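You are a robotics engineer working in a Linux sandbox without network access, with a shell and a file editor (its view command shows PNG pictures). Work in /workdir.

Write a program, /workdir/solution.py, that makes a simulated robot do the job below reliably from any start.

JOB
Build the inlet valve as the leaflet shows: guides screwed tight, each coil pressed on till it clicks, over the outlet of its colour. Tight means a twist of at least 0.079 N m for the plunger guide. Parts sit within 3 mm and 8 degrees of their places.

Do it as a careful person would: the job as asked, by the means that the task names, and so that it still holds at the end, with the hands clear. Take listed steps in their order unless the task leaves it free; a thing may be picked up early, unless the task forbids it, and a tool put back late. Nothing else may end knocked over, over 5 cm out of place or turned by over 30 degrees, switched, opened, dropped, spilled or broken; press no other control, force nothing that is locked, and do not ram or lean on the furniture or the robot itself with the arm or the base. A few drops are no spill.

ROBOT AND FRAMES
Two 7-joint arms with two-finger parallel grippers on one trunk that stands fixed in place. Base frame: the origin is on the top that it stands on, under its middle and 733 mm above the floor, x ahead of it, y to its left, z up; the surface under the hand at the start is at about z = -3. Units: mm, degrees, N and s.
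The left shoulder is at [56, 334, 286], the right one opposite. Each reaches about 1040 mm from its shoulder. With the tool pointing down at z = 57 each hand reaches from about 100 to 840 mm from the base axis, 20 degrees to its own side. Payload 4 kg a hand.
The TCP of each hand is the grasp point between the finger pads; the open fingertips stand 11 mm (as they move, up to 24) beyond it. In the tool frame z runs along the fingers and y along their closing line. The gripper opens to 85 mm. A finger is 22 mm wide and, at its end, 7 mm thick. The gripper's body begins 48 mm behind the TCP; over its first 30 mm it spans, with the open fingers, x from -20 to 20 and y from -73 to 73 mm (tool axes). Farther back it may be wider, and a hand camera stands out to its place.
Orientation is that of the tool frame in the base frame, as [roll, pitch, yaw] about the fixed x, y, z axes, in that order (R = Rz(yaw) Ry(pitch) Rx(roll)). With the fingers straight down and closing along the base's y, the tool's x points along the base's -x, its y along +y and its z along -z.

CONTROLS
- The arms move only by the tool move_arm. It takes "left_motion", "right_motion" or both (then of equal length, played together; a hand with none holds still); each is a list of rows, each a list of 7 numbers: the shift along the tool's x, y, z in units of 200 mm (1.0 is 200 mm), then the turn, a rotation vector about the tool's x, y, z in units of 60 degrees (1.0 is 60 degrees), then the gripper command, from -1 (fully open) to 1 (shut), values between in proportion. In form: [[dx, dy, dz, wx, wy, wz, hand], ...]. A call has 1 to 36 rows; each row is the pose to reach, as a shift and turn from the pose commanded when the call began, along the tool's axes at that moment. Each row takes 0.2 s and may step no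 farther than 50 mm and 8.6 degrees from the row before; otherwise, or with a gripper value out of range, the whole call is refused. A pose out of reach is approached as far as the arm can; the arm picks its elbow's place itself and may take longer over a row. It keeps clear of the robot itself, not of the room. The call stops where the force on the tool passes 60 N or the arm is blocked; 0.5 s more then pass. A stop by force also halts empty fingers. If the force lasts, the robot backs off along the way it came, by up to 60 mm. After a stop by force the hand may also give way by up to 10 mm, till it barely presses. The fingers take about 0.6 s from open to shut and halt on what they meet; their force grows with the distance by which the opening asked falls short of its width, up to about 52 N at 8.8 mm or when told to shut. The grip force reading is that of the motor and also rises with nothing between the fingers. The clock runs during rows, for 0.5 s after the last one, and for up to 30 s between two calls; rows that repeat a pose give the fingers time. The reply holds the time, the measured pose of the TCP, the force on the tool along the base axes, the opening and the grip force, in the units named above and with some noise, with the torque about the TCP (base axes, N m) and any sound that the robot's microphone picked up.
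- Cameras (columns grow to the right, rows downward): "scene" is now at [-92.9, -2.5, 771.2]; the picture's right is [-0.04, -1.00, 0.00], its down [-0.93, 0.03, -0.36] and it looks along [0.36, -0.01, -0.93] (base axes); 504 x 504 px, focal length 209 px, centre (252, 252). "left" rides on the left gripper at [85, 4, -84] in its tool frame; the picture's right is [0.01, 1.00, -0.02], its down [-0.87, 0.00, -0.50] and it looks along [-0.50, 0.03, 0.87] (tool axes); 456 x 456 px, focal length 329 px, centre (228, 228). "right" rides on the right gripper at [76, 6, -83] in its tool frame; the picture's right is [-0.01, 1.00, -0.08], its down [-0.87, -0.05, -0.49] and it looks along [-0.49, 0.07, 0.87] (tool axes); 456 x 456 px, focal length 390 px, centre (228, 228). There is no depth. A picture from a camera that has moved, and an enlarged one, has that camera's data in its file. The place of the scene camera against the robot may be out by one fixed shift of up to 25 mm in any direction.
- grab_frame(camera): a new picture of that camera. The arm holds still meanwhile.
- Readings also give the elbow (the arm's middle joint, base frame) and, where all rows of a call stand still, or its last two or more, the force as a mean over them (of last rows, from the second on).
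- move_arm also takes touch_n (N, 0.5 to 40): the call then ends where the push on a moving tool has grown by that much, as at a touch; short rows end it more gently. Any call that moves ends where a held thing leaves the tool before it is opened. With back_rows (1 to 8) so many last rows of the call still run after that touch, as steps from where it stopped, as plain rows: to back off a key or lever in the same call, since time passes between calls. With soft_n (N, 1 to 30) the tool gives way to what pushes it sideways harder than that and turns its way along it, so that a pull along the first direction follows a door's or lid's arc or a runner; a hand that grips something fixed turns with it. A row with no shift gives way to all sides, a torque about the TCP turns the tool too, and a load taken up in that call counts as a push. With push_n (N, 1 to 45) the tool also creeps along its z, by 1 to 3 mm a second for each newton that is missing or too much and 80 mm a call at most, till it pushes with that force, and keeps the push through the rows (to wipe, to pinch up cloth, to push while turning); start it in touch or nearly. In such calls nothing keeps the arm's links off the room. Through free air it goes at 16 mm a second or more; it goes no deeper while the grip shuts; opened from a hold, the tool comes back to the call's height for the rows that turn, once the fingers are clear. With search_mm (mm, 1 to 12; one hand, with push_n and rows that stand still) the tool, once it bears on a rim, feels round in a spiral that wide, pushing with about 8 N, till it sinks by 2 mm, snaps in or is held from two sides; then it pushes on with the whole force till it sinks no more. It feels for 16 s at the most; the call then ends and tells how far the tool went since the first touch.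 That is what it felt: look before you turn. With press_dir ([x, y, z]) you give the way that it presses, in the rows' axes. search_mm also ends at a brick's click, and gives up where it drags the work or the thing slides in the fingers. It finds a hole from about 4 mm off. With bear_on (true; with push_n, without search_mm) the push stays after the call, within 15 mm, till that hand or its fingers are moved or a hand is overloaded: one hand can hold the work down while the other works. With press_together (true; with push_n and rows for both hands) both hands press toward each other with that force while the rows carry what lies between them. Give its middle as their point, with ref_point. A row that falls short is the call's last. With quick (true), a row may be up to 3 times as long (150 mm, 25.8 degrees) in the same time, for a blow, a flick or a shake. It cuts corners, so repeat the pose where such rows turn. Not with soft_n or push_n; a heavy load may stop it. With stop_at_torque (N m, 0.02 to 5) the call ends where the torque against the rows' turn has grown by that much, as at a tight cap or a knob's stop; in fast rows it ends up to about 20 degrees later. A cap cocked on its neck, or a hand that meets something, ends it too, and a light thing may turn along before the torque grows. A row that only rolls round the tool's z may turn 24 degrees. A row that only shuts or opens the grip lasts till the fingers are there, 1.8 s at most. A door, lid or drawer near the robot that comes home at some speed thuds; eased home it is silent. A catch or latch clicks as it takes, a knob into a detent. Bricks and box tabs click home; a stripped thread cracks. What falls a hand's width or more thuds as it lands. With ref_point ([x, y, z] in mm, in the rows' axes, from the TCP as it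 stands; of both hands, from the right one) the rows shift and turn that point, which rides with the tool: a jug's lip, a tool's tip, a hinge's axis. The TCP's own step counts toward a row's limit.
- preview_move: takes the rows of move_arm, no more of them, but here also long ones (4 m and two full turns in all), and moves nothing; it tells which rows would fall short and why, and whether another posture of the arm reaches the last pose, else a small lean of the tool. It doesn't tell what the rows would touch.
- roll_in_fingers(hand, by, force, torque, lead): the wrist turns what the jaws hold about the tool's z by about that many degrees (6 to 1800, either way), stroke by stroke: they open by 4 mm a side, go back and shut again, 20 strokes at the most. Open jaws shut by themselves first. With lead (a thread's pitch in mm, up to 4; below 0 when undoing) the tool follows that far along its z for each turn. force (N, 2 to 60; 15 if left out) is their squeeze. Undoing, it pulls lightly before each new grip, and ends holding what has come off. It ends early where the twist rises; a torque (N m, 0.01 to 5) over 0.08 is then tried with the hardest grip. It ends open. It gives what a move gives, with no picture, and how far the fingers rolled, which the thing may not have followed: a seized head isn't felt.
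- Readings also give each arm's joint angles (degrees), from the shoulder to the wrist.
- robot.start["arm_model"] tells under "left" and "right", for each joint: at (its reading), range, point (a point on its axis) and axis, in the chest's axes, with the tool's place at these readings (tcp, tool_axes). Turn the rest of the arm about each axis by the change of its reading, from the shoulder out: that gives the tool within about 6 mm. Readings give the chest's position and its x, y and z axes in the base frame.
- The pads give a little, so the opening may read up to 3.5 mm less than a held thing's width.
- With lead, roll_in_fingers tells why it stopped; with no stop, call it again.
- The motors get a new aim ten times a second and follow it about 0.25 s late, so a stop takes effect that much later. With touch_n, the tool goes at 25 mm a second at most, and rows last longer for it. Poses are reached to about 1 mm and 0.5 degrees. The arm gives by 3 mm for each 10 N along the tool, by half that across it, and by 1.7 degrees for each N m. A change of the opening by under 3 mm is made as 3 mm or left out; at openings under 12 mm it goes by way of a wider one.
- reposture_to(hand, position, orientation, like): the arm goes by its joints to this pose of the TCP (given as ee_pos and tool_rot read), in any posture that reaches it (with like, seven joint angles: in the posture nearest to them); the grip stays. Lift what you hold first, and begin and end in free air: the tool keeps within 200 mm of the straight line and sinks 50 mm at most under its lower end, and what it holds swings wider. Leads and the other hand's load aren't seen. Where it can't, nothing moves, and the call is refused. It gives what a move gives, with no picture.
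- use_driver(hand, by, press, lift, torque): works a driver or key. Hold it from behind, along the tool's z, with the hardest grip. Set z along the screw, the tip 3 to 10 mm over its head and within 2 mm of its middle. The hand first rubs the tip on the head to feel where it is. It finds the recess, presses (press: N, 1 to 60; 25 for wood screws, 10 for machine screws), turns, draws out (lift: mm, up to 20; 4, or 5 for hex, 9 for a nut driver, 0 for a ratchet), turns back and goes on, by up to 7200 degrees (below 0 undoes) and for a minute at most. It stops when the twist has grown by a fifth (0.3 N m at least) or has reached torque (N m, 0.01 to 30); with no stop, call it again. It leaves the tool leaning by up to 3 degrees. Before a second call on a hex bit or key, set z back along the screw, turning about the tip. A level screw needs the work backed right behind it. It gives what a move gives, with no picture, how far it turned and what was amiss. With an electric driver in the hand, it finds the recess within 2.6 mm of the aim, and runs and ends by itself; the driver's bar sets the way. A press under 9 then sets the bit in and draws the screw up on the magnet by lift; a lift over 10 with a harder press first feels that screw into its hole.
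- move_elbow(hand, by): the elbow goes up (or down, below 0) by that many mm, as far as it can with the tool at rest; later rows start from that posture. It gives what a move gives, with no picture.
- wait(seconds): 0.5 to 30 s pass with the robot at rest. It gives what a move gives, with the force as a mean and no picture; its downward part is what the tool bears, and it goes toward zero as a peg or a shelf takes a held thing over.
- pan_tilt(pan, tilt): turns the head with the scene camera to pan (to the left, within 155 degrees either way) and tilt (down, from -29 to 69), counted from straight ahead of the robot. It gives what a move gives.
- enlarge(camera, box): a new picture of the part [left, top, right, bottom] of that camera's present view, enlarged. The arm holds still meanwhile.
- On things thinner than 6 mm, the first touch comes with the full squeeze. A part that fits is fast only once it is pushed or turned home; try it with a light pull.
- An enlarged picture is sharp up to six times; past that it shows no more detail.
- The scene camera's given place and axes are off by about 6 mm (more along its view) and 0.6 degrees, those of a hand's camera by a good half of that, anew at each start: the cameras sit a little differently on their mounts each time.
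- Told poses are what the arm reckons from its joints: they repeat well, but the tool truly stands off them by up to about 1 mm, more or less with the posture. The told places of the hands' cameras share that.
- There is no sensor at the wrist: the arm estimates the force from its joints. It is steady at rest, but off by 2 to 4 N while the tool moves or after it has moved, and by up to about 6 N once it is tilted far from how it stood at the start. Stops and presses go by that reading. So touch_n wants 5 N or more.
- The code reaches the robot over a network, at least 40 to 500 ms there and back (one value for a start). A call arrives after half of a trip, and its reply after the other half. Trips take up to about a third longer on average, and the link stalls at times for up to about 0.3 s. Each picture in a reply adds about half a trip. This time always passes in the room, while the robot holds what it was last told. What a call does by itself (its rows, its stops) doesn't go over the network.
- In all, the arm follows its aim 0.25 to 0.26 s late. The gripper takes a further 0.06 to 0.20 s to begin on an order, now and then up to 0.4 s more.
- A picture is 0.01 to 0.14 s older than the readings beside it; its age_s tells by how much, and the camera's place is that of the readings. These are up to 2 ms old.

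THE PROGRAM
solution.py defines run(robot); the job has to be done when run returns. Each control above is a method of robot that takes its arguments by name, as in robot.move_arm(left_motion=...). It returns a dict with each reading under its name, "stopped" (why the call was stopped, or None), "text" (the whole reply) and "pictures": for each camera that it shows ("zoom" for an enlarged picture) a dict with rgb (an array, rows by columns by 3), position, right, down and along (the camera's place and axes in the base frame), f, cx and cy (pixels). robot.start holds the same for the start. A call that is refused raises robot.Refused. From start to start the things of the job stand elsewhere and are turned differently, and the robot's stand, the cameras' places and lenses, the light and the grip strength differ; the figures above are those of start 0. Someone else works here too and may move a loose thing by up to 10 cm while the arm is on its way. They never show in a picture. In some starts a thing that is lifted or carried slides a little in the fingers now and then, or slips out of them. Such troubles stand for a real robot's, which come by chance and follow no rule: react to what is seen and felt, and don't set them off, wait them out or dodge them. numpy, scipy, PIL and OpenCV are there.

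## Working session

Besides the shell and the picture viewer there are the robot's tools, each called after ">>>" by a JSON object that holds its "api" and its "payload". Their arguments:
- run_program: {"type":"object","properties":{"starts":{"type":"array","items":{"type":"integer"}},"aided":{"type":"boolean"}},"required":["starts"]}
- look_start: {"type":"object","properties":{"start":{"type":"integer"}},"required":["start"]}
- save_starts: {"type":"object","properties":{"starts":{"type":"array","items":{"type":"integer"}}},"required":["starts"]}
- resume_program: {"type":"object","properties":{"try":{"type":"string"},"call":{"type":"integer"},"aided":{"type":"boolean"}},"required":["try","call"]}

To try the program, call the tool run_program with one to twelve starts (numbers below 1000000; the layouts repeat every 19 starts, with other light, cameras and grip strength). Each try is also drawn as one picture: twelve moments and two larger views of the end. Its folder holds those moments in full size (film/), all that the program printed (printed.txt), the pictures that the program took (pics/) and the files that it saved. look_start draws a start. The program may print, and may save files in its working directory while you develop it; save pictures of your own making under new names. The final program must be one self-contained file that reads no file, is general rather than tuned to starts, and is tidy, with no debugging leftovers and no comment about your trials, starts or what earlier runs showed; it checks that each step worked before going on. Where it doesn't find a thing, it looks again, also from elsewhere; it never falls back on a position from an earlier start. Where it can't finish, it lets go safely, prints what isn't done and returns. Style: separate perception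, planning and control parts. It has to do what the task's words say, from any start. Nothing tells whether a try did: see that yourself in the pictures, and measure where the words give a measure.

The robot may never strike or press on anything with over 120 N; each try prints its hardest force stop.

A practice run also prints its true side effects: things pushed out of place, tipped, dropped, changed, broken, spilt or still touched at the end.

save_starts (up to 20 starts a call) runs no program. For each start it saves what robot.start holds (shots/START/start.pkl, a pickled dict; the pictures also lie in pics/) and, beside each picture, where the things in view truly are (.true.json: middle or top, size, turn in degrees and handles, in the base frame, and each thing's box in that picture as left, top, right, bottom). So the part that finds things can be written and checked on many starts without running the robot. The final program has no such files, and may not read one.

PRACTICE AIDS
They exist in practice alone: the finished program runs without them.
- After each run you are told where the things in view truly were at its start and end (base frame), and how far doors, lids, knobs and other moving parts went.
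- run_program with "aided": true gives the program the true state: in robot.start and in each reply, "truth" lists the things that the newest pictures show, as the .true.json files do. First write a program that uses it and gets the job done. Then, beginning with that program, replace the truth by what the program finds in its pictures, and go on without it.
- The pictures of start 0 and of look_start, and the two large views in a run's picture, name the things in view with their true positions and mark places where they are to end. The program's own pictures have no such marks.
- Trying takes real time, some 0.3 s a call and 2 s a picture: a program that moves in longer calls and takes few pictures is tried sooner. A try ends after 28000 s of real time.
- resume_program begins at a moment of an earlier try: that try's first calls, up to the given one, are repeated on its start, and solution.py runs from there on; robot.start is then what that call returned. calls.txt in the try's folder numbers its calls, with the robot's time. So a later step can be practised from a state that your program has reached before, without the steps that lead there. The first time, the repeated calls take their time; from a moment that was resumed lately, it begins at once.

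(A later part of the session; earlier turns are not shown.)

```bash
cd /workdir; cat src/a_head.py src/f_job.py | tail -c +29400; cat src/e_ctrl.py
```

```text
GHT) for _ in range(2)):
            self._loosen(step)
            raise Setback("the guide does not take its thread")
        self.fast.add(step)
        return arm

    def _press_on(self, step):
        """Presses on a coil's top with the fingertips until it clicks. Returns the arm that did it."""
        plan = self._come_over(step, COIL.stop + COIL.length + 4.0, (0, 180), GUIDE.width + 3.0)
        plan.arm.move(plan.option.tool, 15.0)
        clicked = plan.arm.press_until_click(50.0)
        plan.arm.set_opening(COIL.width + 8.0)
        if not clicked:
            self._loosen(step)
            raise Setback("the coil did not click")
        self.fast.add(step)
        return plan.arm

    def _loosen(self, step):
        """Counts a part that sits in the valve as a loose one, to be taken out and fitted anew."""
        self.scene.note_fitted(step, None)
        pose = self.scene.valve @ Pose(step.place + step.kind.stop * Z)
        self.scene.loose.append(Part(step.kind, step.colour, pose, 2.0))


def run(robot):
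    link = Link(robot)
    arms = [Arm(link, side) for side in SIDES]
    try:
        for arm in arms:
            tuck_away(arm)
        surveyor = Surveyor(link, arms)
        steps = leaflet_steps(surveyor.calibrate())
    except SETBACKS as setback:
        print(f"Not done: the whole valve ({setback}).")
        return
    left = Builder(surveyor, steps).build()
    print("Not done: " + ", ".join(step.name for step in left) + "." if left else "The valve is built.")


# ======================================================================== control


class Setback(Exception):
    """Something went wrong that may be tried again."""


class Refusal(Setback):
    """A move cannot be made; no harm is done."""


class Missing(Setback):
    """A part was not found anywhere."""


# A fit to a picture that shows nothing of use can fail in its arithmetic; that is a setback like any other.
SETBACKS = (Setback, ArithmeticError, LookupError, ValueError, cv2.error)


class Link:
    """The line to the robot, with its latest readings and the number of clicks that it has heard."""

    def __init__(self, robot):
        self.robot, self.readings, self.clicks = robot, dict(robot.start), 0

    def call(self, control, **arguments):
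        try:
            reply = getattr(self.robot, control)(**arguments)
        except self.robot.Refused as refusal:
            raise Refusal(f"{control} was refused: {refusal}") from None
        self.readings.update(reply)
        self.clicks += any(word in str(reply.get("heard")) for word in ("snap", "click"))
        return reply

    def picture(self, camera, box=None):
        if box is None:
            return self.call("grab_frame", camera=camera)["pictures"][camera]
        return self.call("enlarge", camera=camera, box=[int(edge) for edge in box])["pictures"]["zoom"]

    def table_picture(self):
        """The scene camera's view of the table, put together from enlarged tiles."""
        whole = View.of(self.picture("scene"))
        corners = whole.project([(x, y, 0.0) for x in (-170, 720) for y in (-540, 540)])
        low, high, side = corners.min(axis=0), corners.max(axis=0), round(whole.size[0] * whole.f / 1100.0)
        counts = np.minimum(np.ceil((high - low) / side - 0.2).astype(int), whole.size // side)
        left, top = np.clip(np.rint((low + high - counts * side) / 2), 0, whole.size - counts * side)
        tiles = [[self.picture("scene", np.array([left, top] * 2) + side * np.array([i, j, i + 1, j + 1]))
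                  for i in range(counts[0])] for j in range(counts[1])]
        return dict(tiles[0][0], rgb=np.vstack([np.hstack([tile["rgb"] for tile in row]) for row in tiles]))


@dataclass
class Held:
    """A part between the fingers: its pose in the tool frame and its width there."""
    part: Part
    grip: Pose
    width: float


class Arm:
    """One arm with its hand and its camera."""

    def __init__(self, link, side):
        self.link, self.side, self.chain = link, side, Kinematics(link.readings, side)
        self.bias, self.camera_error = np.zeros(3), ORIGIN
        self.asked, self.held = WIDE_OPEN, None
        self.way_out, self.lost_at, self.trail = None, None, deque(maxlen=5)
        self.lens = View.of(link.picture(side))
        self.mount = self.tool.inverse() @ self.lens.told
        self.parking = self.chain.hanging(105.0 * np.sign(self.chain.base[1]), 290.0, 400.0)

    def _reading(self, name):
        return np.array(self.link.readings[f"{self.side}_{name}"], float)

    @property
    def tool(self):
        return Pose(self._reading("ee_pos") + self.bias,
                    Rotation.from_euler("xyz", self._reading("tool_rot"), degrees=True).as_matrix())

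    @property
    def joints(self):
        return self._reading("joint angles")

    @property
    def opening(self):
        return float(self._reading("opening"))

    @property
    def load(self):
        """The pose of the held part."""
        return self.tool @ self.held.grip

    @property
    def squash(self):
        """The share of its width that a soft part has lost between the fingers."""
        return max(0.0, 1.0 - (self.opening + 0.3) / self.held.width) if self.held.part.kind is DIAPHRAGM else 0.0

    @property
    def is_parked(self):
        return np.abs(self.joints - self.parking)[:4].max() < 15.0

    def bulk(self, q=None):
        tool = self.tool if q is None else self.chain.tool(q)
        return [(self.chain.bulk(self.joints if q is None else q), ORIGIN), (hand_model(round(self.opening)), tool)]

    def is_holding(self):
        return self.held is not None and self.opening > self.asked + 0.8

    def _row(self, pose):
        tool = self.tool
        return [*(tool.to_local(pose.p) / 200.0).tolist(), *(to_rotvec(tool.R.T @ pose.R) / 60.0).tolist(),
                1.0 - 2.0 * self.asked / WIDE_OPEN]

    def _play(self, poses, **options):
        return self._act("move_arm", **{f"{self.side}_motion": [self._row(pose) for pose in poses]}, **options)

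    def _act(self, control, **arguments):
        """Carries out a move, makes sure that the load is still there, and tells why the move stopped early."""
        stopped = self.link.call(control, **arguments)["stopped"]
        if self.held and not self.is_holding():
            name, self.lost_at, self.held = self.held.part.kind.name, self.load.p, None
            raise Setback(f"the {name} slipped out of the fingers")
        return stopped

    def _line(self, goal, step):
        start = self.tool
        count = np.ceil(max(norm(goal.p - start.p) / step, start.turn_to(goal) / 8.0))
        return [start.toward(goal, share) for share in np.linspace(0, 1, int(np.clip(count, 1, 36)) + 1)[1:]]

    def move(self, goal, step=45.0):
        """Moves the tool in a straight line through free air."""
        for _ in range(3):
            stopped = self._play(self._line(goal, step))
            if stopped or norm(self.tool.p - goal.p) < 4.0:
                break
        if stopped or norm(self.tool.p - goal.p) > 8.0:
            raise Setback(f"the {self.side} hand fell short: {stopped or 'out of reach'}")

    def feel(self, goal, force=7.0, step=1.0):
        """Moves the tool slowly toward a pose, and tells whether it touched something on the way."""
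        return self._play(self._line(goal, step), touch_n=force) is not None

    def feel_round(self, force, width):
        """Presses down lightly and circles until what the hand holds sinks in."""
        self._play([self.tool] * 5, push_n=force, press_dir=(self.tool.R.T @ -Z).tolist(), search_mm=width)

    def press_until_click(self, most):
        """Presses ever harder on what lies just under the fingers, and eases off again. Tells whether it clicked."""
        clicks, depth, stopped = self.link.clicks, 0.0, None
        self.feel(self.tool.shifted(-8.0 * Z))
        while self.link.clicks == clicks and self._reading("wrist_force")[2] < most and depth < 36.0 and not stopped:
            rows = self._line(self.tool.shifted(-3.0 * Z), 0.75)
            depth, stopped = depth + 3.0, self._play(rows + 2 * rows[-1:])
        self._play(self._line(self.tool.shifted((depth + 8.0) * Z), 5.0))
        return self.link.clicks > clicks

    def set_opening(self, opening):
        self.asked = float(np.clip(opening, 0.0, WIDE_OPEN))
        self._play([self.tool])

    def open_wide(self):
        if self.asked < WIDE_OPEN and not self.held:
            self.set_opening(WIDE_OPEN)

    def take(self, part, width):
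        """Shuts the fingers on a part."""
        self.set_opening(width - part.kind.squeeze)
        self.held = Held(part, self.tool.inverse() @ part.pose, width)
        if not self.is_holding() or self.opening > width + 3.0:
            self.let_go()
            raise Setback(f"the grip on the {part.kind.name} failed")

    def let_go(self):
        width, self.held = self.held.width, None
        self.set_opening(max(self.opening, width) + 8.0)

    def reaches(self, *poses):
        return "every row is in reach" in self.link.call(
            "preview_move", **{f"{self.side}_motion": [self._row(pose) for pose in poses]})

    def reposture(self, q, halvings=2):
        """Goes to a posture by the joints, in shorter legs where the robot finds no way for the whole."""
        tool = self.chain.tool(q)
        try:
            stopped = self._act("reposture_to", hand=self.side, position=tool.p.tolist(), like=q.tolist(),
                                orientation=Rotation.from_matrix(tool.R).as_euler("xyz", degrees=True).tolist())
        except Refusal:
            if not halvings:
                raise
            for leg in ((self.joints + q) / 2, q):
                self.reposture(leg, halvings - 1)
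        else:
            if stopped:
                raise Setback(f"the {self.side} arm was stopped: {stopped}")

    def withdraw(self, step=25.0):
        """Backs out to where it waited before it came close to something."""
        if self.way_out and norm(self.way_out.p - self.tool.p) > 3.0:
            self.move(Pose(self.way_out.p, self.tool.R), step)
        self.way_out = None

    def screw(self, by, torque):
        """Turns what stands between the fingers along its thread, and tells whether the twist rose to the torque."""
        reply = self.link.call("roll_in_fingers", hand=self.side, by=by, force=30, torque=torque,
                               lead=THREAD_LEAD if by > 0 else -THREAD_LEAD)
        self.asked = self.opening
        return "rose to the torque" in str(reply["stopped"])

    def look(self, cover=(), point=None, around=0.0):
        """The camera's whole view or, where a point is given, a close-up of so many mm around it."""
        lens, box = self.lens, None
        if point is not None:
            lens.camera = self.tool @ self.mount @ self.camera_error
            half = min(around * lens.pixels_per_mm(point), lens.size[0] / 2)
            corner = np.floor(np.clip(lens.project(point), half, lens.size - half) - half)
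            box = [*corner, *(corner + np.floor(2 * half))]
        view = View.of(self.link.picture(self.side, box))
        if box and view.pixels_per_mm(point) > CLOSE_UP:
            view = view.shrunk(round(view.size[0] * CLOSE_UP / view.pixels_per_mm(point)))
        view.told = view.told.shifted(self.bias)
        view.camera = view.told @ self.camera_error
        view.cover = [(hand_model(round(self.opening - 2.0), False), self.tool), *cover]
        return view


class Driver:
    """Brings the arms to the poses that the planner chose."""

    def __init__(self, planner):
        self.planner = planner

    def go(self, plan):
        """Takes the plan's arm to its waiting pose; the other arm makes way unless it holds a part."""
        arm, option, other = plan.arm, plan.option, self.planner.other(plan.arm)
        if not other.held:
            try:
                self.park(other)
            except Refusal:
                self.park(arm)
                self.park(other)
        arm.way_out = None
        try:
            if not (self.planner.can_go_straight(plan) and arm.reaches(option.waiting, option.tool)):
                if route := self.planner.low_route(plan):
                    self._follow(arm, route)
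                else:
                    self._swing(arm, self.planner.raised(arm, plan.joints))
                if not arm.reaches(option.waiting, option.tool):
                    raise Refusal(f"the {arm.side} hand cannot reach its goal")
            arm.move(option.waiting)
        except Setback:
            self.planner.failed.append(plan)
            raise
        arm.way_out = option.waiting

    def go_any(self, plans):
        """Follows the first of some plans whose waiting pose can be reached. Returns that plan, or None."""
        for plan in islice(plans, 8):
            with suppress(Refusal):
                self.go(plan)
                return plan
        return None

    def park(self, arm):
        if not arm.is_parked:
            arm.withdraw()
            self._swing(arm, np.append(arm.parking[:6], np.clip(arm.joints[6], -120.0, 120.0)))

    def _swing(self, arm, goal):
        arm.way_out = None
        rise = arm.chain.tool(self.planner.raised(arm, arm.joints)).p - arm.chain.tool(arm.joints).p
        if rise[2] > 5.0:
            arm.trail.append(arm.joints)
            arm.move(arm.tool.shifted(rise))
        route = self.planner.route(arm, goal)
        if route is None:
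            raise Refusal(f"there is no free way for the {arm.side} arm")
        self._follow(arm, route)

    def _follow(self, arm, route):
        for q in route:
            arm.reposture(q)
            arm.trail.append(arm.joints)


def tuck_away(arm):
    """Parks an arm before the scene is known: high up, and swinging close to its base."""
    if arm.tool.p[2] < 380.0:
        arm.move(arm.tool.shifted((390.0 - arm.tool.p[2]) * Z))
    for heading in (0.0, 45.0, 90.0):
        arm.reposture(arm.chain.hanging(heading * np.sign(arm.chain.base[1]), 210.0, 400.0))
    arm.reposture(arm.parking)
```

>>> {"api": "run_program", "payload": {"starts": [68,99], "aided": true}}

```text
start 68: the program ran to its end; ended at 3610 s after 1700 calls; force stops 0; side effects: none; picture: runs/040_start68/film.png
truly, at the start (base frame, mm): valve diaphragm middle [417.0, 159.0, 6.0], turned -171.0 degrees; inlet sieve middle [132.0, -224.0, 9.0], turned -110.0 degrees; plunger guide middle [412.0, 19.0, 11.0], turned -150.0 degrees; red valve coil middle [72.0, -66.0, 12.0], turned -140.0 degrees; plunger guide middle [190.0, 334.0, 11.0], turned 62.0 degrees; blue valve coil middle [310.0, 129.0, 12.0], turned 127.0 degrees; plunger guide middle [339.0, 314.0, 11.0], turned 91.0 degrees; green valve coil middle [250.0, -249.0, 12.0], turned 49.0 degrees; inlet valve leaflet middle [586.0, -51.0, 132.0], turned -85.0 degrees
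truly, at the end (base frame, mm): steel plunger middle [264.0, -15.0, 58.0], turned -24.0 degrees; valve diaphragm middle [405.0, -45.0, 6.0], turned 141.0 degrees; steel plunger middle [266.0, -68.0, 64.0], turned -104.0 degrees; valve diaphragm middle [266.0, -68.0, 52.0], turned 64.0 degrees; inlet sieve middle [132.0, -224.0, 9.0], turned -110.0 degrees; plunger guide middle [263.0, 36.0, 65.0], turned -115.0 degrees; red valve coil middle [72.0, -66.0, 12.0], turned -140.0 degrees; plunger guide middle [190.0, 334.0, 11.0], turned 62.0 degrees; blue valve coil middle [310.0, 129.0, 12.0], turned 127.0 degrees; plunger guide middle [423.0, 273.0, 11.0], turned 76.0 degrees; green valve coil middle [250.0, -249.0, 12.0], turned 49.0 degrees; inlet valve leaflet middle [586.0, -51.0, 132.0], turned -85.0 degrees
diaphragm over the red outlet: the diaphragm slipped out of the fingers
diaphragm over the blue outlet: the diaphragm slipped out of the fingers
plunger over the blue outlet: the plunger slipped out of the fingers
guide over the blue outlet: the guide slipped out of the fingers
plunger over the blue outlet: the part does not sit as it should
plunger over the blue outlet: no plunger was found that could be gripped
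dev limit
real 3324 s

start 99: the program ran to its end; ended at 2211 s after 1096 calls; force stops 0; side effects: none; picture: runs/040_start99/film.png
truly, at the start (base frame, mm): inlet sieve middle [209.0, 184.0, 8.0], turned 140.0 degrees; plunger guide middle [364.0, 245.0, 10.0], turned -93.0 degrees; red valve coil middle [453.0, -69.0, 11.0], turned 4.0 degrees; plunger guide middle [316.0, 335.0, 10.0], turned 42.0 degrees; blue valve coil middle [347.0, -224.0, 11.0], turned 76.0 degrees; plunger guide middle [317.0, -118.0, 10.0], turned -114.0 degrees; green valve coil middle [207.0, -316.0, 11.0], turned -138.0 degrees; inlet valve leaflet middle [570.0, 102.0, 131.0], turned -81.0 degrees
truly, at the end (base frame, mm): inlet sieve middle [324.0, 69.0, 55.0], turned -79.0 degrees; plunger guide middle [275.0, 10.0, 64.0], turned 103.0 degrees; red valve coil middle [264.0, 113.0, 72.0], turned -83.0 degrees; plunger guide middle [261.0, 113.0, 64.0], turned -96.0 degrees; blue valve coil middle [271.0, 61.0, 72.0], turned -82.0 degrees; plunger guide middle [268.0, 61.0, 64.0], turned 130.0 degrees; green valve coil middle [278.0, 10.0, 72.0], turned -82.0 degrees
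diaphragm over the blue outlet: the diaphragm slipped out of the fingers
plunger over the blue outlet: the plunger slipped out of the fingers
guide over the blue outlet: the guide slipped out of the fingers
coil over the blue outlet: the coil slipped out of the fingers
sieve in the inlet: the sieve slipped out of the fingers
The valve is built.
real 1658 s
```

```bash
cd /workdir; cat dev/lg.sh; grep -n "TEST\|truth\|!!!!\|=====\|examined" runs/040_start68/log.txt | cut -c1-220 | head -60
```

```text
#!/bin/bash
# lg.sh run from to : compact log between two step patterns
sed -n "/===== $2/,/===== ${3:-zzz}/p" /workdir/runs/$1/log.txt | grep -v -e ' route ' -e ' found ' | sed 's/^\[\([0-9]*\) [^]]*\]/\1/; s/  */ /g; s/-\?0\. /0 /g; s/\[ /[/g; s/ \]/]/g; s/ over the//; s/ outlet//' | cut -c1-${W:-150}
38:[92 172s/91] ===== diaphragm over the red outlet
46:[106 192s/105] !!!!! diaphragm over the red outlet: the diaphragm slipped out of the fingers 
49:[124 204s/126] truth []
50:[124 204s/126] ===== diaphragm over the red outlet
63:[151 256s/154] examined diaphragm over the red outlet 46.00001515891617
64:[151 256s/154] ===== diaphragm over the blue outlet
71:[166 280s/172] !!!!! TEST RELEASE diaphragm [158. 172. 111.]
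73:[167 281s/173] !!!!! diaphragm over the blue outlet: the diaphragm slipped out of the fingers 
76:[184 291s/192] truth []
77:[184 291s/192] ===== diaphragm over the blue outlet
92:[216 349s/224] examined diaphragm over the blue outlet 46.0000002071487
93:[216 349s/224] ===== diaphragm over the green outlet
107:[247 404s/258] examined diaphragm over the green outlet 46.00000306783588
108:[247 404s/258] ===== plunger over the red outlet
122:[275 440s/284] examined plunger over the red outlet 52.00000348344237
123:[275 440s/284] ===== plunger over the blue outlet
130:[290 462s/298] !!!!! TEST RELEASE plunger [  1. 234. 114.]
132:[291 463s/299] !!!!! plunger over the blue outlet: the plunger slipped out of the fingers 
135:[309 475s/318] truth [('l plunger', [0.0, 257.0, 15.0], 90)]
136:[309 475s/318] ===== plunger over the blue outlet
150:[340 535s/350] examined plunger over the blue outlet 52.00000877123527
151:[340 535s/350] ===== plunger over the green outlet
185:[403 648s/439] examined plunger over the green outlet 52.00001202211575
186:[403 648s/439] ===== guide over the red outlet
207:[452 794s/533] examined guide over the red outlet 43.00003922543139
208:[452 794s/533] ===== guide over the blue outlet
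224:[493 862s/583] !!!!! TEST RELEASE guide [ 15.   6. 127.]
225:[494 864s/584] !!!!! guide over the blue outlet: the guide slipped out of the fingers 
228:[512 874s/603] truth [('l plunger', [-89.0, -27.0, 3.0], 90)]
237:[524 908s/624] examined plunger over the blue outlet None
240:[527 916s/628] examined plunger over the green outlet 52.000006705287994
249:[536 937s/659] examined guide over the blue outlet None
250:[536 937s/659] ===== plunger over the blue outlet
290:[610 1086s/796] truth [('l plunger', [-89.0, -27.0, 3.0], 90)]
324:[673 1215s/887] examined plunger over the blue outlet None
325:[673 1215s/887] !!!!! plunger over the blue outlet: the part does not sit as it should 
326:[673 1215s/887] ===== plunger over the blue outlet
338:[703 1245s/922] truth []
391:[787 1375s/1044] truth []
563:[1069 1977s/1518] !!!!! plunger over the blue outlet: no plunger was found that could be gripped 
564:[1069 1977s/1518] ===== plunger over the blue outlet
567:[1088 1994s/1539] truth []
673:[1235 2353s/1914] truth []
1054:[1701 3604s/3324] !!!!! dev limit Traceback (most recent call last):
1064:    _D['B']=self; log('=====',step.name); return _do(self,step)
```

View /workdir/runs/040_start68/film.png

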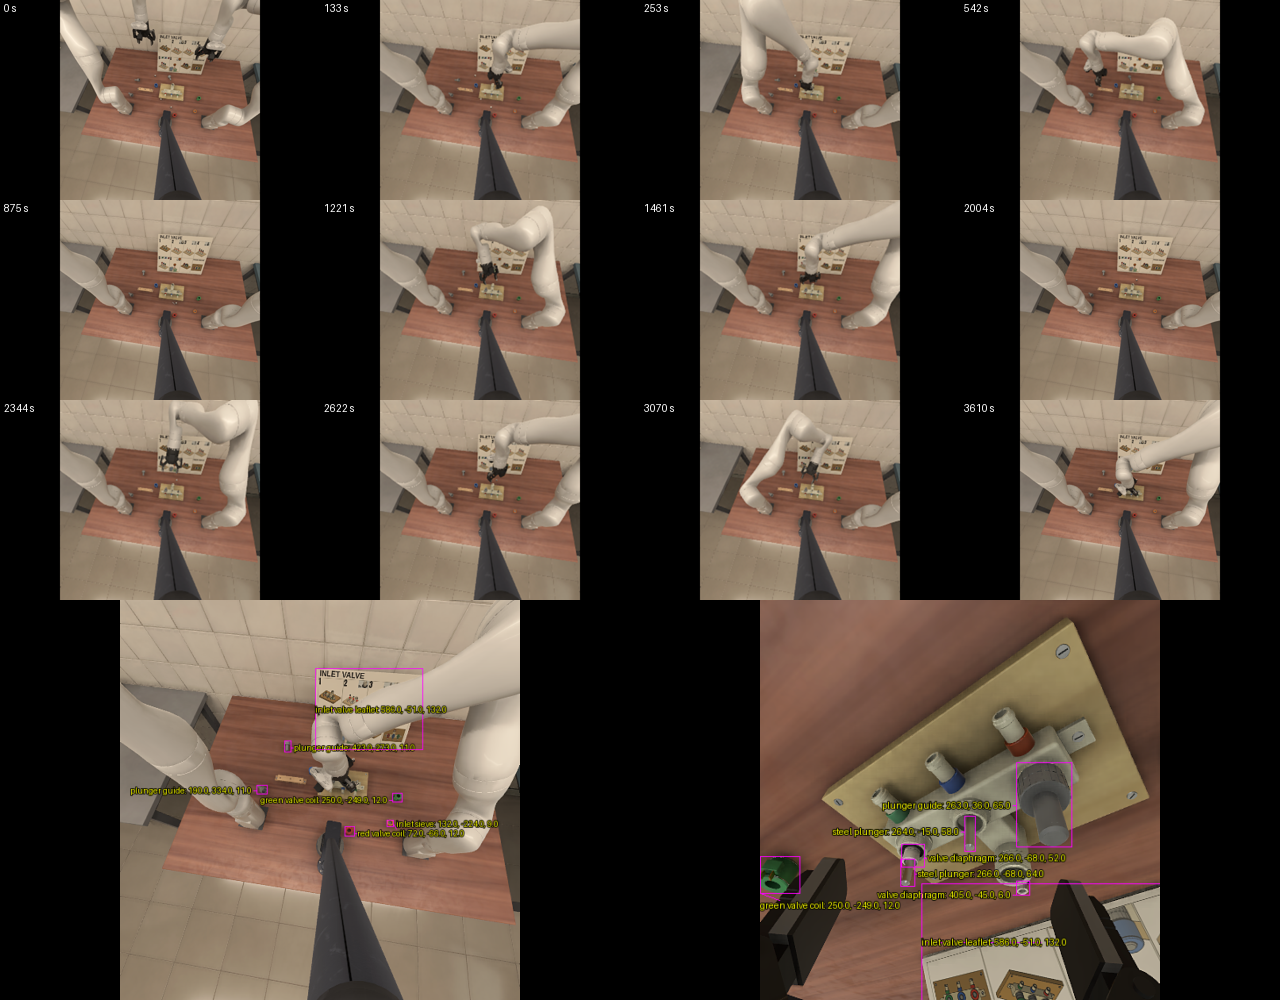

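```bash
cd /workdir; sed -n '38,50p;151,185p;224,250p' runs/040_start68/log.txt | grep -v -e ' route ' | sed 's/^\[\([0-9]*\) [^]]*\]/\1/; s/  */ /g; s/-\?0\. /0 /g; s/\[ /[/g; s/ \]/]/g' | cut -c1-190
```

```text
92 ===== diaphragm over the red outlet
92 go right [417. 159. 31.] tilt 0 yaw 15 cost 0.0/0.4 open 25.6 q [54 48 0 64 0 68 141]
95 found cb(312,130)0.71 d(416,159)1.13 p/90(416,19)0.58 d/103(426,27)0.55 d016_find
96 rest diap 0.89 d [-0.1 -0.3 0] rot [0 0.1 0] ERR [-0.7 0 -0.5] tilt 0/0 d017_rest
96 go right [416. 159. 31.] tilt 0 yaw 15 cost 0.0/0.0 open 25.6 q [54 48 0 64 0 68 141]
101 last diap 0.85 d [0.1 -0.2 0] rot [0 0.1 0] ERR [-0.6 -0.2 -0.5] tilt 0/0 d018_last
104 took right diaphragm o 6.8 gf 17.0 grip [-0.25 0.32 8.18]
106 move_arm r [416.4, 159.7, 140.7] F [-1.0, -0.8, -1.5] o 3.6 stopped in row 4 (right hand): the held thing left the tool; the commanded pose is now the measured one []
106 !!!!! diaphragm over the red outlet: the diaphragm slipped out of the fingers 
123 found p(257,173)0.89 p(256,218)0.78 p(245,280)0.77 p(246,258)0.71 p(247,150)0.67 cb(312,130)0.93 cg(251,-251)0.93 g/103(339,313)1.07 g/103(412,18)0.99 g/103(189,333)1.08 cr(69,-64)1.00 s
124 truth []
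124 ===== diaphragm over the red outlet
340 ===== plunger over the green outlet
340 go right [257. 230 42.] tilt 2 yaw -90 cost 0.0/1.1 open 20.2 q [69 46 0 65 -2 69 22]
344 found p(255,267)0.79 p(254,285)0.79 cb(311,131)0.79 g/103(338,314)1.07 g(186,323)0.61 p(255,238)0.75 p(256,249)0.64 d057_find
345 rest plun 0.21 d [0.8 -0.6 0] rot [0 -0.6 0] ERR [0.1 -2.8 8.8] tilt 90/1 d058_rest
345 go right [255. 286. 42.] tilt 0 yaw -90 cost 0.0/0.9 open 20.2 q [73 53 0 50 0 76 17]
348 found p(255,229)0.81 p(254,271)0.71 g/103(189,333)0.92 g/103(338,314)1.04 p(256,248)0.57 p(199,328)0.42 d059_find
349 rest plun 0.19 d [-0.1 -0.3 0] rot [0 0 -0.] ERR [-1.6 30 1.5] tilt 90/0 d060_rest
349 go right [256. 230 42.] tilt 1 yaw -105 cost 0.0/0.1 open 20.2 q [71 45 0 67 0 67 4]
352 found p(255,285)0.83 p(255,267)0.79 cb(311,131)0.82 g/103(188,334)0.88 g/103(338,314)0.90 p/90(255,241)0.76 d061_find
353 rest plun 0.41 d [0.5 -0.1 0] rot [0 0 -6.2] ERR [-0.4 -0.1 -1.2] tilt 90/90 d062_rest
353 go right [270 259. 104.] tilt 15 yaw -180 cost 0.8/1.2 open 85.0 q [64 59 0 50 -14 78 -60]
356 rest plun 0.40 d [-0.1 -0.1 0] rot [0 0 -6.1] ERR [-0.9 -0.1 -1.2] tilt 90/90 d063_rest
356 free plun 0.34 d [0.6 0.2 0.7] rot [-6.1 0.8 179.9] ERR [-0.3 0.1 -0.5] tilt 90/90 d064_free
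356 go right [303. 220 84.] tilt 45 yaw 140 cost 1.8/2.0 open 85.0 q [45 56 0 77 -52 64 -54]
359 rest plun 0.44 d [-0.9 1.2 0] rot [0.2 0 -6.6] ERR [-1.8 1.2 -1.2] tilt 90/90 d065_rest
359 free plun 0.47 d [1.6 -1.1 0.9] rot [5.3 -0.4 -179.4] ERR [-0.2 0.1 -0.3] tilt 90/90 d066_free
359 go right [257. 253. 36.] tilt 0 yaw -96 cost 0.0/3.2 open 20.2 q [71 49 0 60 0 71 13]
364 last plun 0.50 d [0.3 0 0] rot [0 0 -0.1] ERR [0.1 0.1 -0.3] tilt 90/90 d067_last
367 took right plunger o 5.9 gf 43.1 grip [0.67 0.04 -2.9]
369 go right [400 -13. 187.] tilt 40 yaw 90 cost 4.3/4.8 open 14.2 q [15 16 4 117 -54 53 -66]
373 held plun 0.51 d [0.6 -0.3 0] rot [0 0 -0.2] ERR [1.4 0.1 0.2] tilt 50/50 d068_held
373 go left [400 30 195.] tilt 50 yaw -29 cost 0.0/2.7 open 20.2 q [1 16 6 120 -59 66 -98]
378 two plun 0.61 d [0 -0.2 0] rot [0.2 0.1 -0.1] ERR [-0.1 -1.1 -1.1] tilt 50/50 d069_two
378 go left [400 30 195.] tilt 50 yaw -30 cost 0.0/1.9 open 20.2 q [1 16 6 119 -58 66 -98]
385 took left plunger o 5.9 gf 43.5 grip [0.36 0.07 15.32]
385 let go o 5.9 at [136.51 12.2 170.89]
389 go left [265. -68. 90.] tilt 0 yaw 137 cost 0.0/0.5 open 14.2 q [62 28 0 100 0 51 -19]
394 held plun 0.70 d [0.5 0.6 0] rot [0.1 0.2 0] ERR [0.2 0.7 0.8] tilt 0/0 d070_held
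396 sock diap 0.70 d [0.3 -0.7 0] rot [0.2 0 0] ERR [-0.4 -1.1 -0.5] tilt 0/0 d071_sock
396 place [0.65 0.48 0]
400 held plun 0.40 d [-0.6 -0.3 0] rot [0 0 0.] ERR [0.1 0.9 1.4] tilt 0/0 d072_held
400 let go o 5.9 at [0.33 -53.02 50.12]
403 seat plun 0.83 d [0.3 -0.3 0] rot [-0.1 -0.1 0] ERR [-0.3 -0.7 -0.5] tilt 0/0 d073_seat
403 examined plunger over the green outlet 52.00001202211575
493 !!!!! TEST RELEASE guide [15. 6. 127.]
494 !!!!! guide over the blue outlet: the guide slipped out of the fingers 
511 found g/103(421,272)0.89 cb(312,130)0.93 cg(251,-251)0.94 g/103(189,333)1.07 cr(69,-64)1.00 s(131,-225)1.11 d(179,-67)1.09 p/90(175,-46)0.84 p/90(455,640)0.50 p/90(60,-489)0.39 p/90(60,4
512 truth [('l plunger', [-89.0, -27.0, 3.0], 90)]
512 go right [273. -21. 169.] tilt 0 yaw 0 cost 0.0/1.0 open 85.0 q [55 19 0 112 0 49 125]
518 seat plun 0.05 d [-1.6 2.3 0] rot [0 0 -0.] ERR [-0.8 -51.1 -0.5] tilt 0/0 d087_seat
518 go right [256. -2. 168.] tilt 15 yaw -80 cost 0.8/1.4 open 85.0 q [66 28 0 100 9 65 30]
521 seat plun 0.04 d [-1.2 -3.1 0] rot [0 0 0.] ERR [-0.4 -56.5 -0.5] tilt 0/0 d088_seat
521 free plun -0.00 d [0.1 3.3 -16.2] rot [-31.2 1.5 35.2] ERR [-0.3 -53.2 -16.6] tilt 0/31 d089_free
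521 go right [279. 19. 161.] tilt 30 yaw -120 cost 1.9/2.2 open 85.0 q [58 44 0 76 1 90 1]
524 seat plun 0.13 d [3.1 2.5 0] rot [0 0 0.] ERR [3.9 -50.9 -0.5] tilt 0/0 d090_seat
524 free plun 0.08 d [-4.1 -8. -7.5] rot [-0.8 -1.4 0] ERR [-3.2 46.2 -8.] tilt 0/2 d091_free
524 examined plunger over the blue outlet None
524 go right [255. -70 169.] tilt 0 yaw -140 cost 0.0/0.3 open 85.0 q [53 13 0 120 0 46 -13]
527 seat plun 0.81 d [0 0.1 0] rot [0 -0.1 0] ERR [-0.6 -0.2 -0.5] tilt 0/0 d092_seat
527 examined plunger over the green outlet 52.000006705287994
527 go right [255. -22. 180.] tilt 0 yaw -120 cost 0.0/0.2 open 85.0 q [58 17 0 112 0 51 3]
530 seat guid 0.19 d [1.2 1.3 0] rot [-0.4 0 0] ERR [2. -51.1 -0.4] tilt 0/0 d093_seat
530 go right [249. -10 179.] tilt 15 yaw -40 cost 0.6/0.9 open 85.0 q [71 21 0 109 17 57 59]
533 seat guid 0.13 d [-1.2 2.3 0] rot [-0.2 -0.1 0] ERR [-0.4 -50.1 -0.4] tilt 0/0 d094_seat
533 free guid 0.30 d [7.1 -6.5 -33.9] rot [-16.4 -15.5 -0.2] ERR [6.7 -56.6 -34.4] tilt 0/23 d095_free
533 go right [298. 1. 172.] tilt 30 yaw -160 cost 1.7/2.3 open 85.0 q [45 41 0 81 -12 86 -21]
536 seat guid 0.14 d [0.7 0.8 0] rot [-0.2 -0.1 0] ERR [1.5 -51.6 -0.4] tilt 0/0 d096_seat
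536 free guid 0.10 d [0.6 0.6 0.4] rot [-0.9 0.2 0] ERR [2.1 -51. -0.1] tilt 0/1 d097_free
536 examined guide over the blue outlet None
536 ===== plunger over the blue outlet
```

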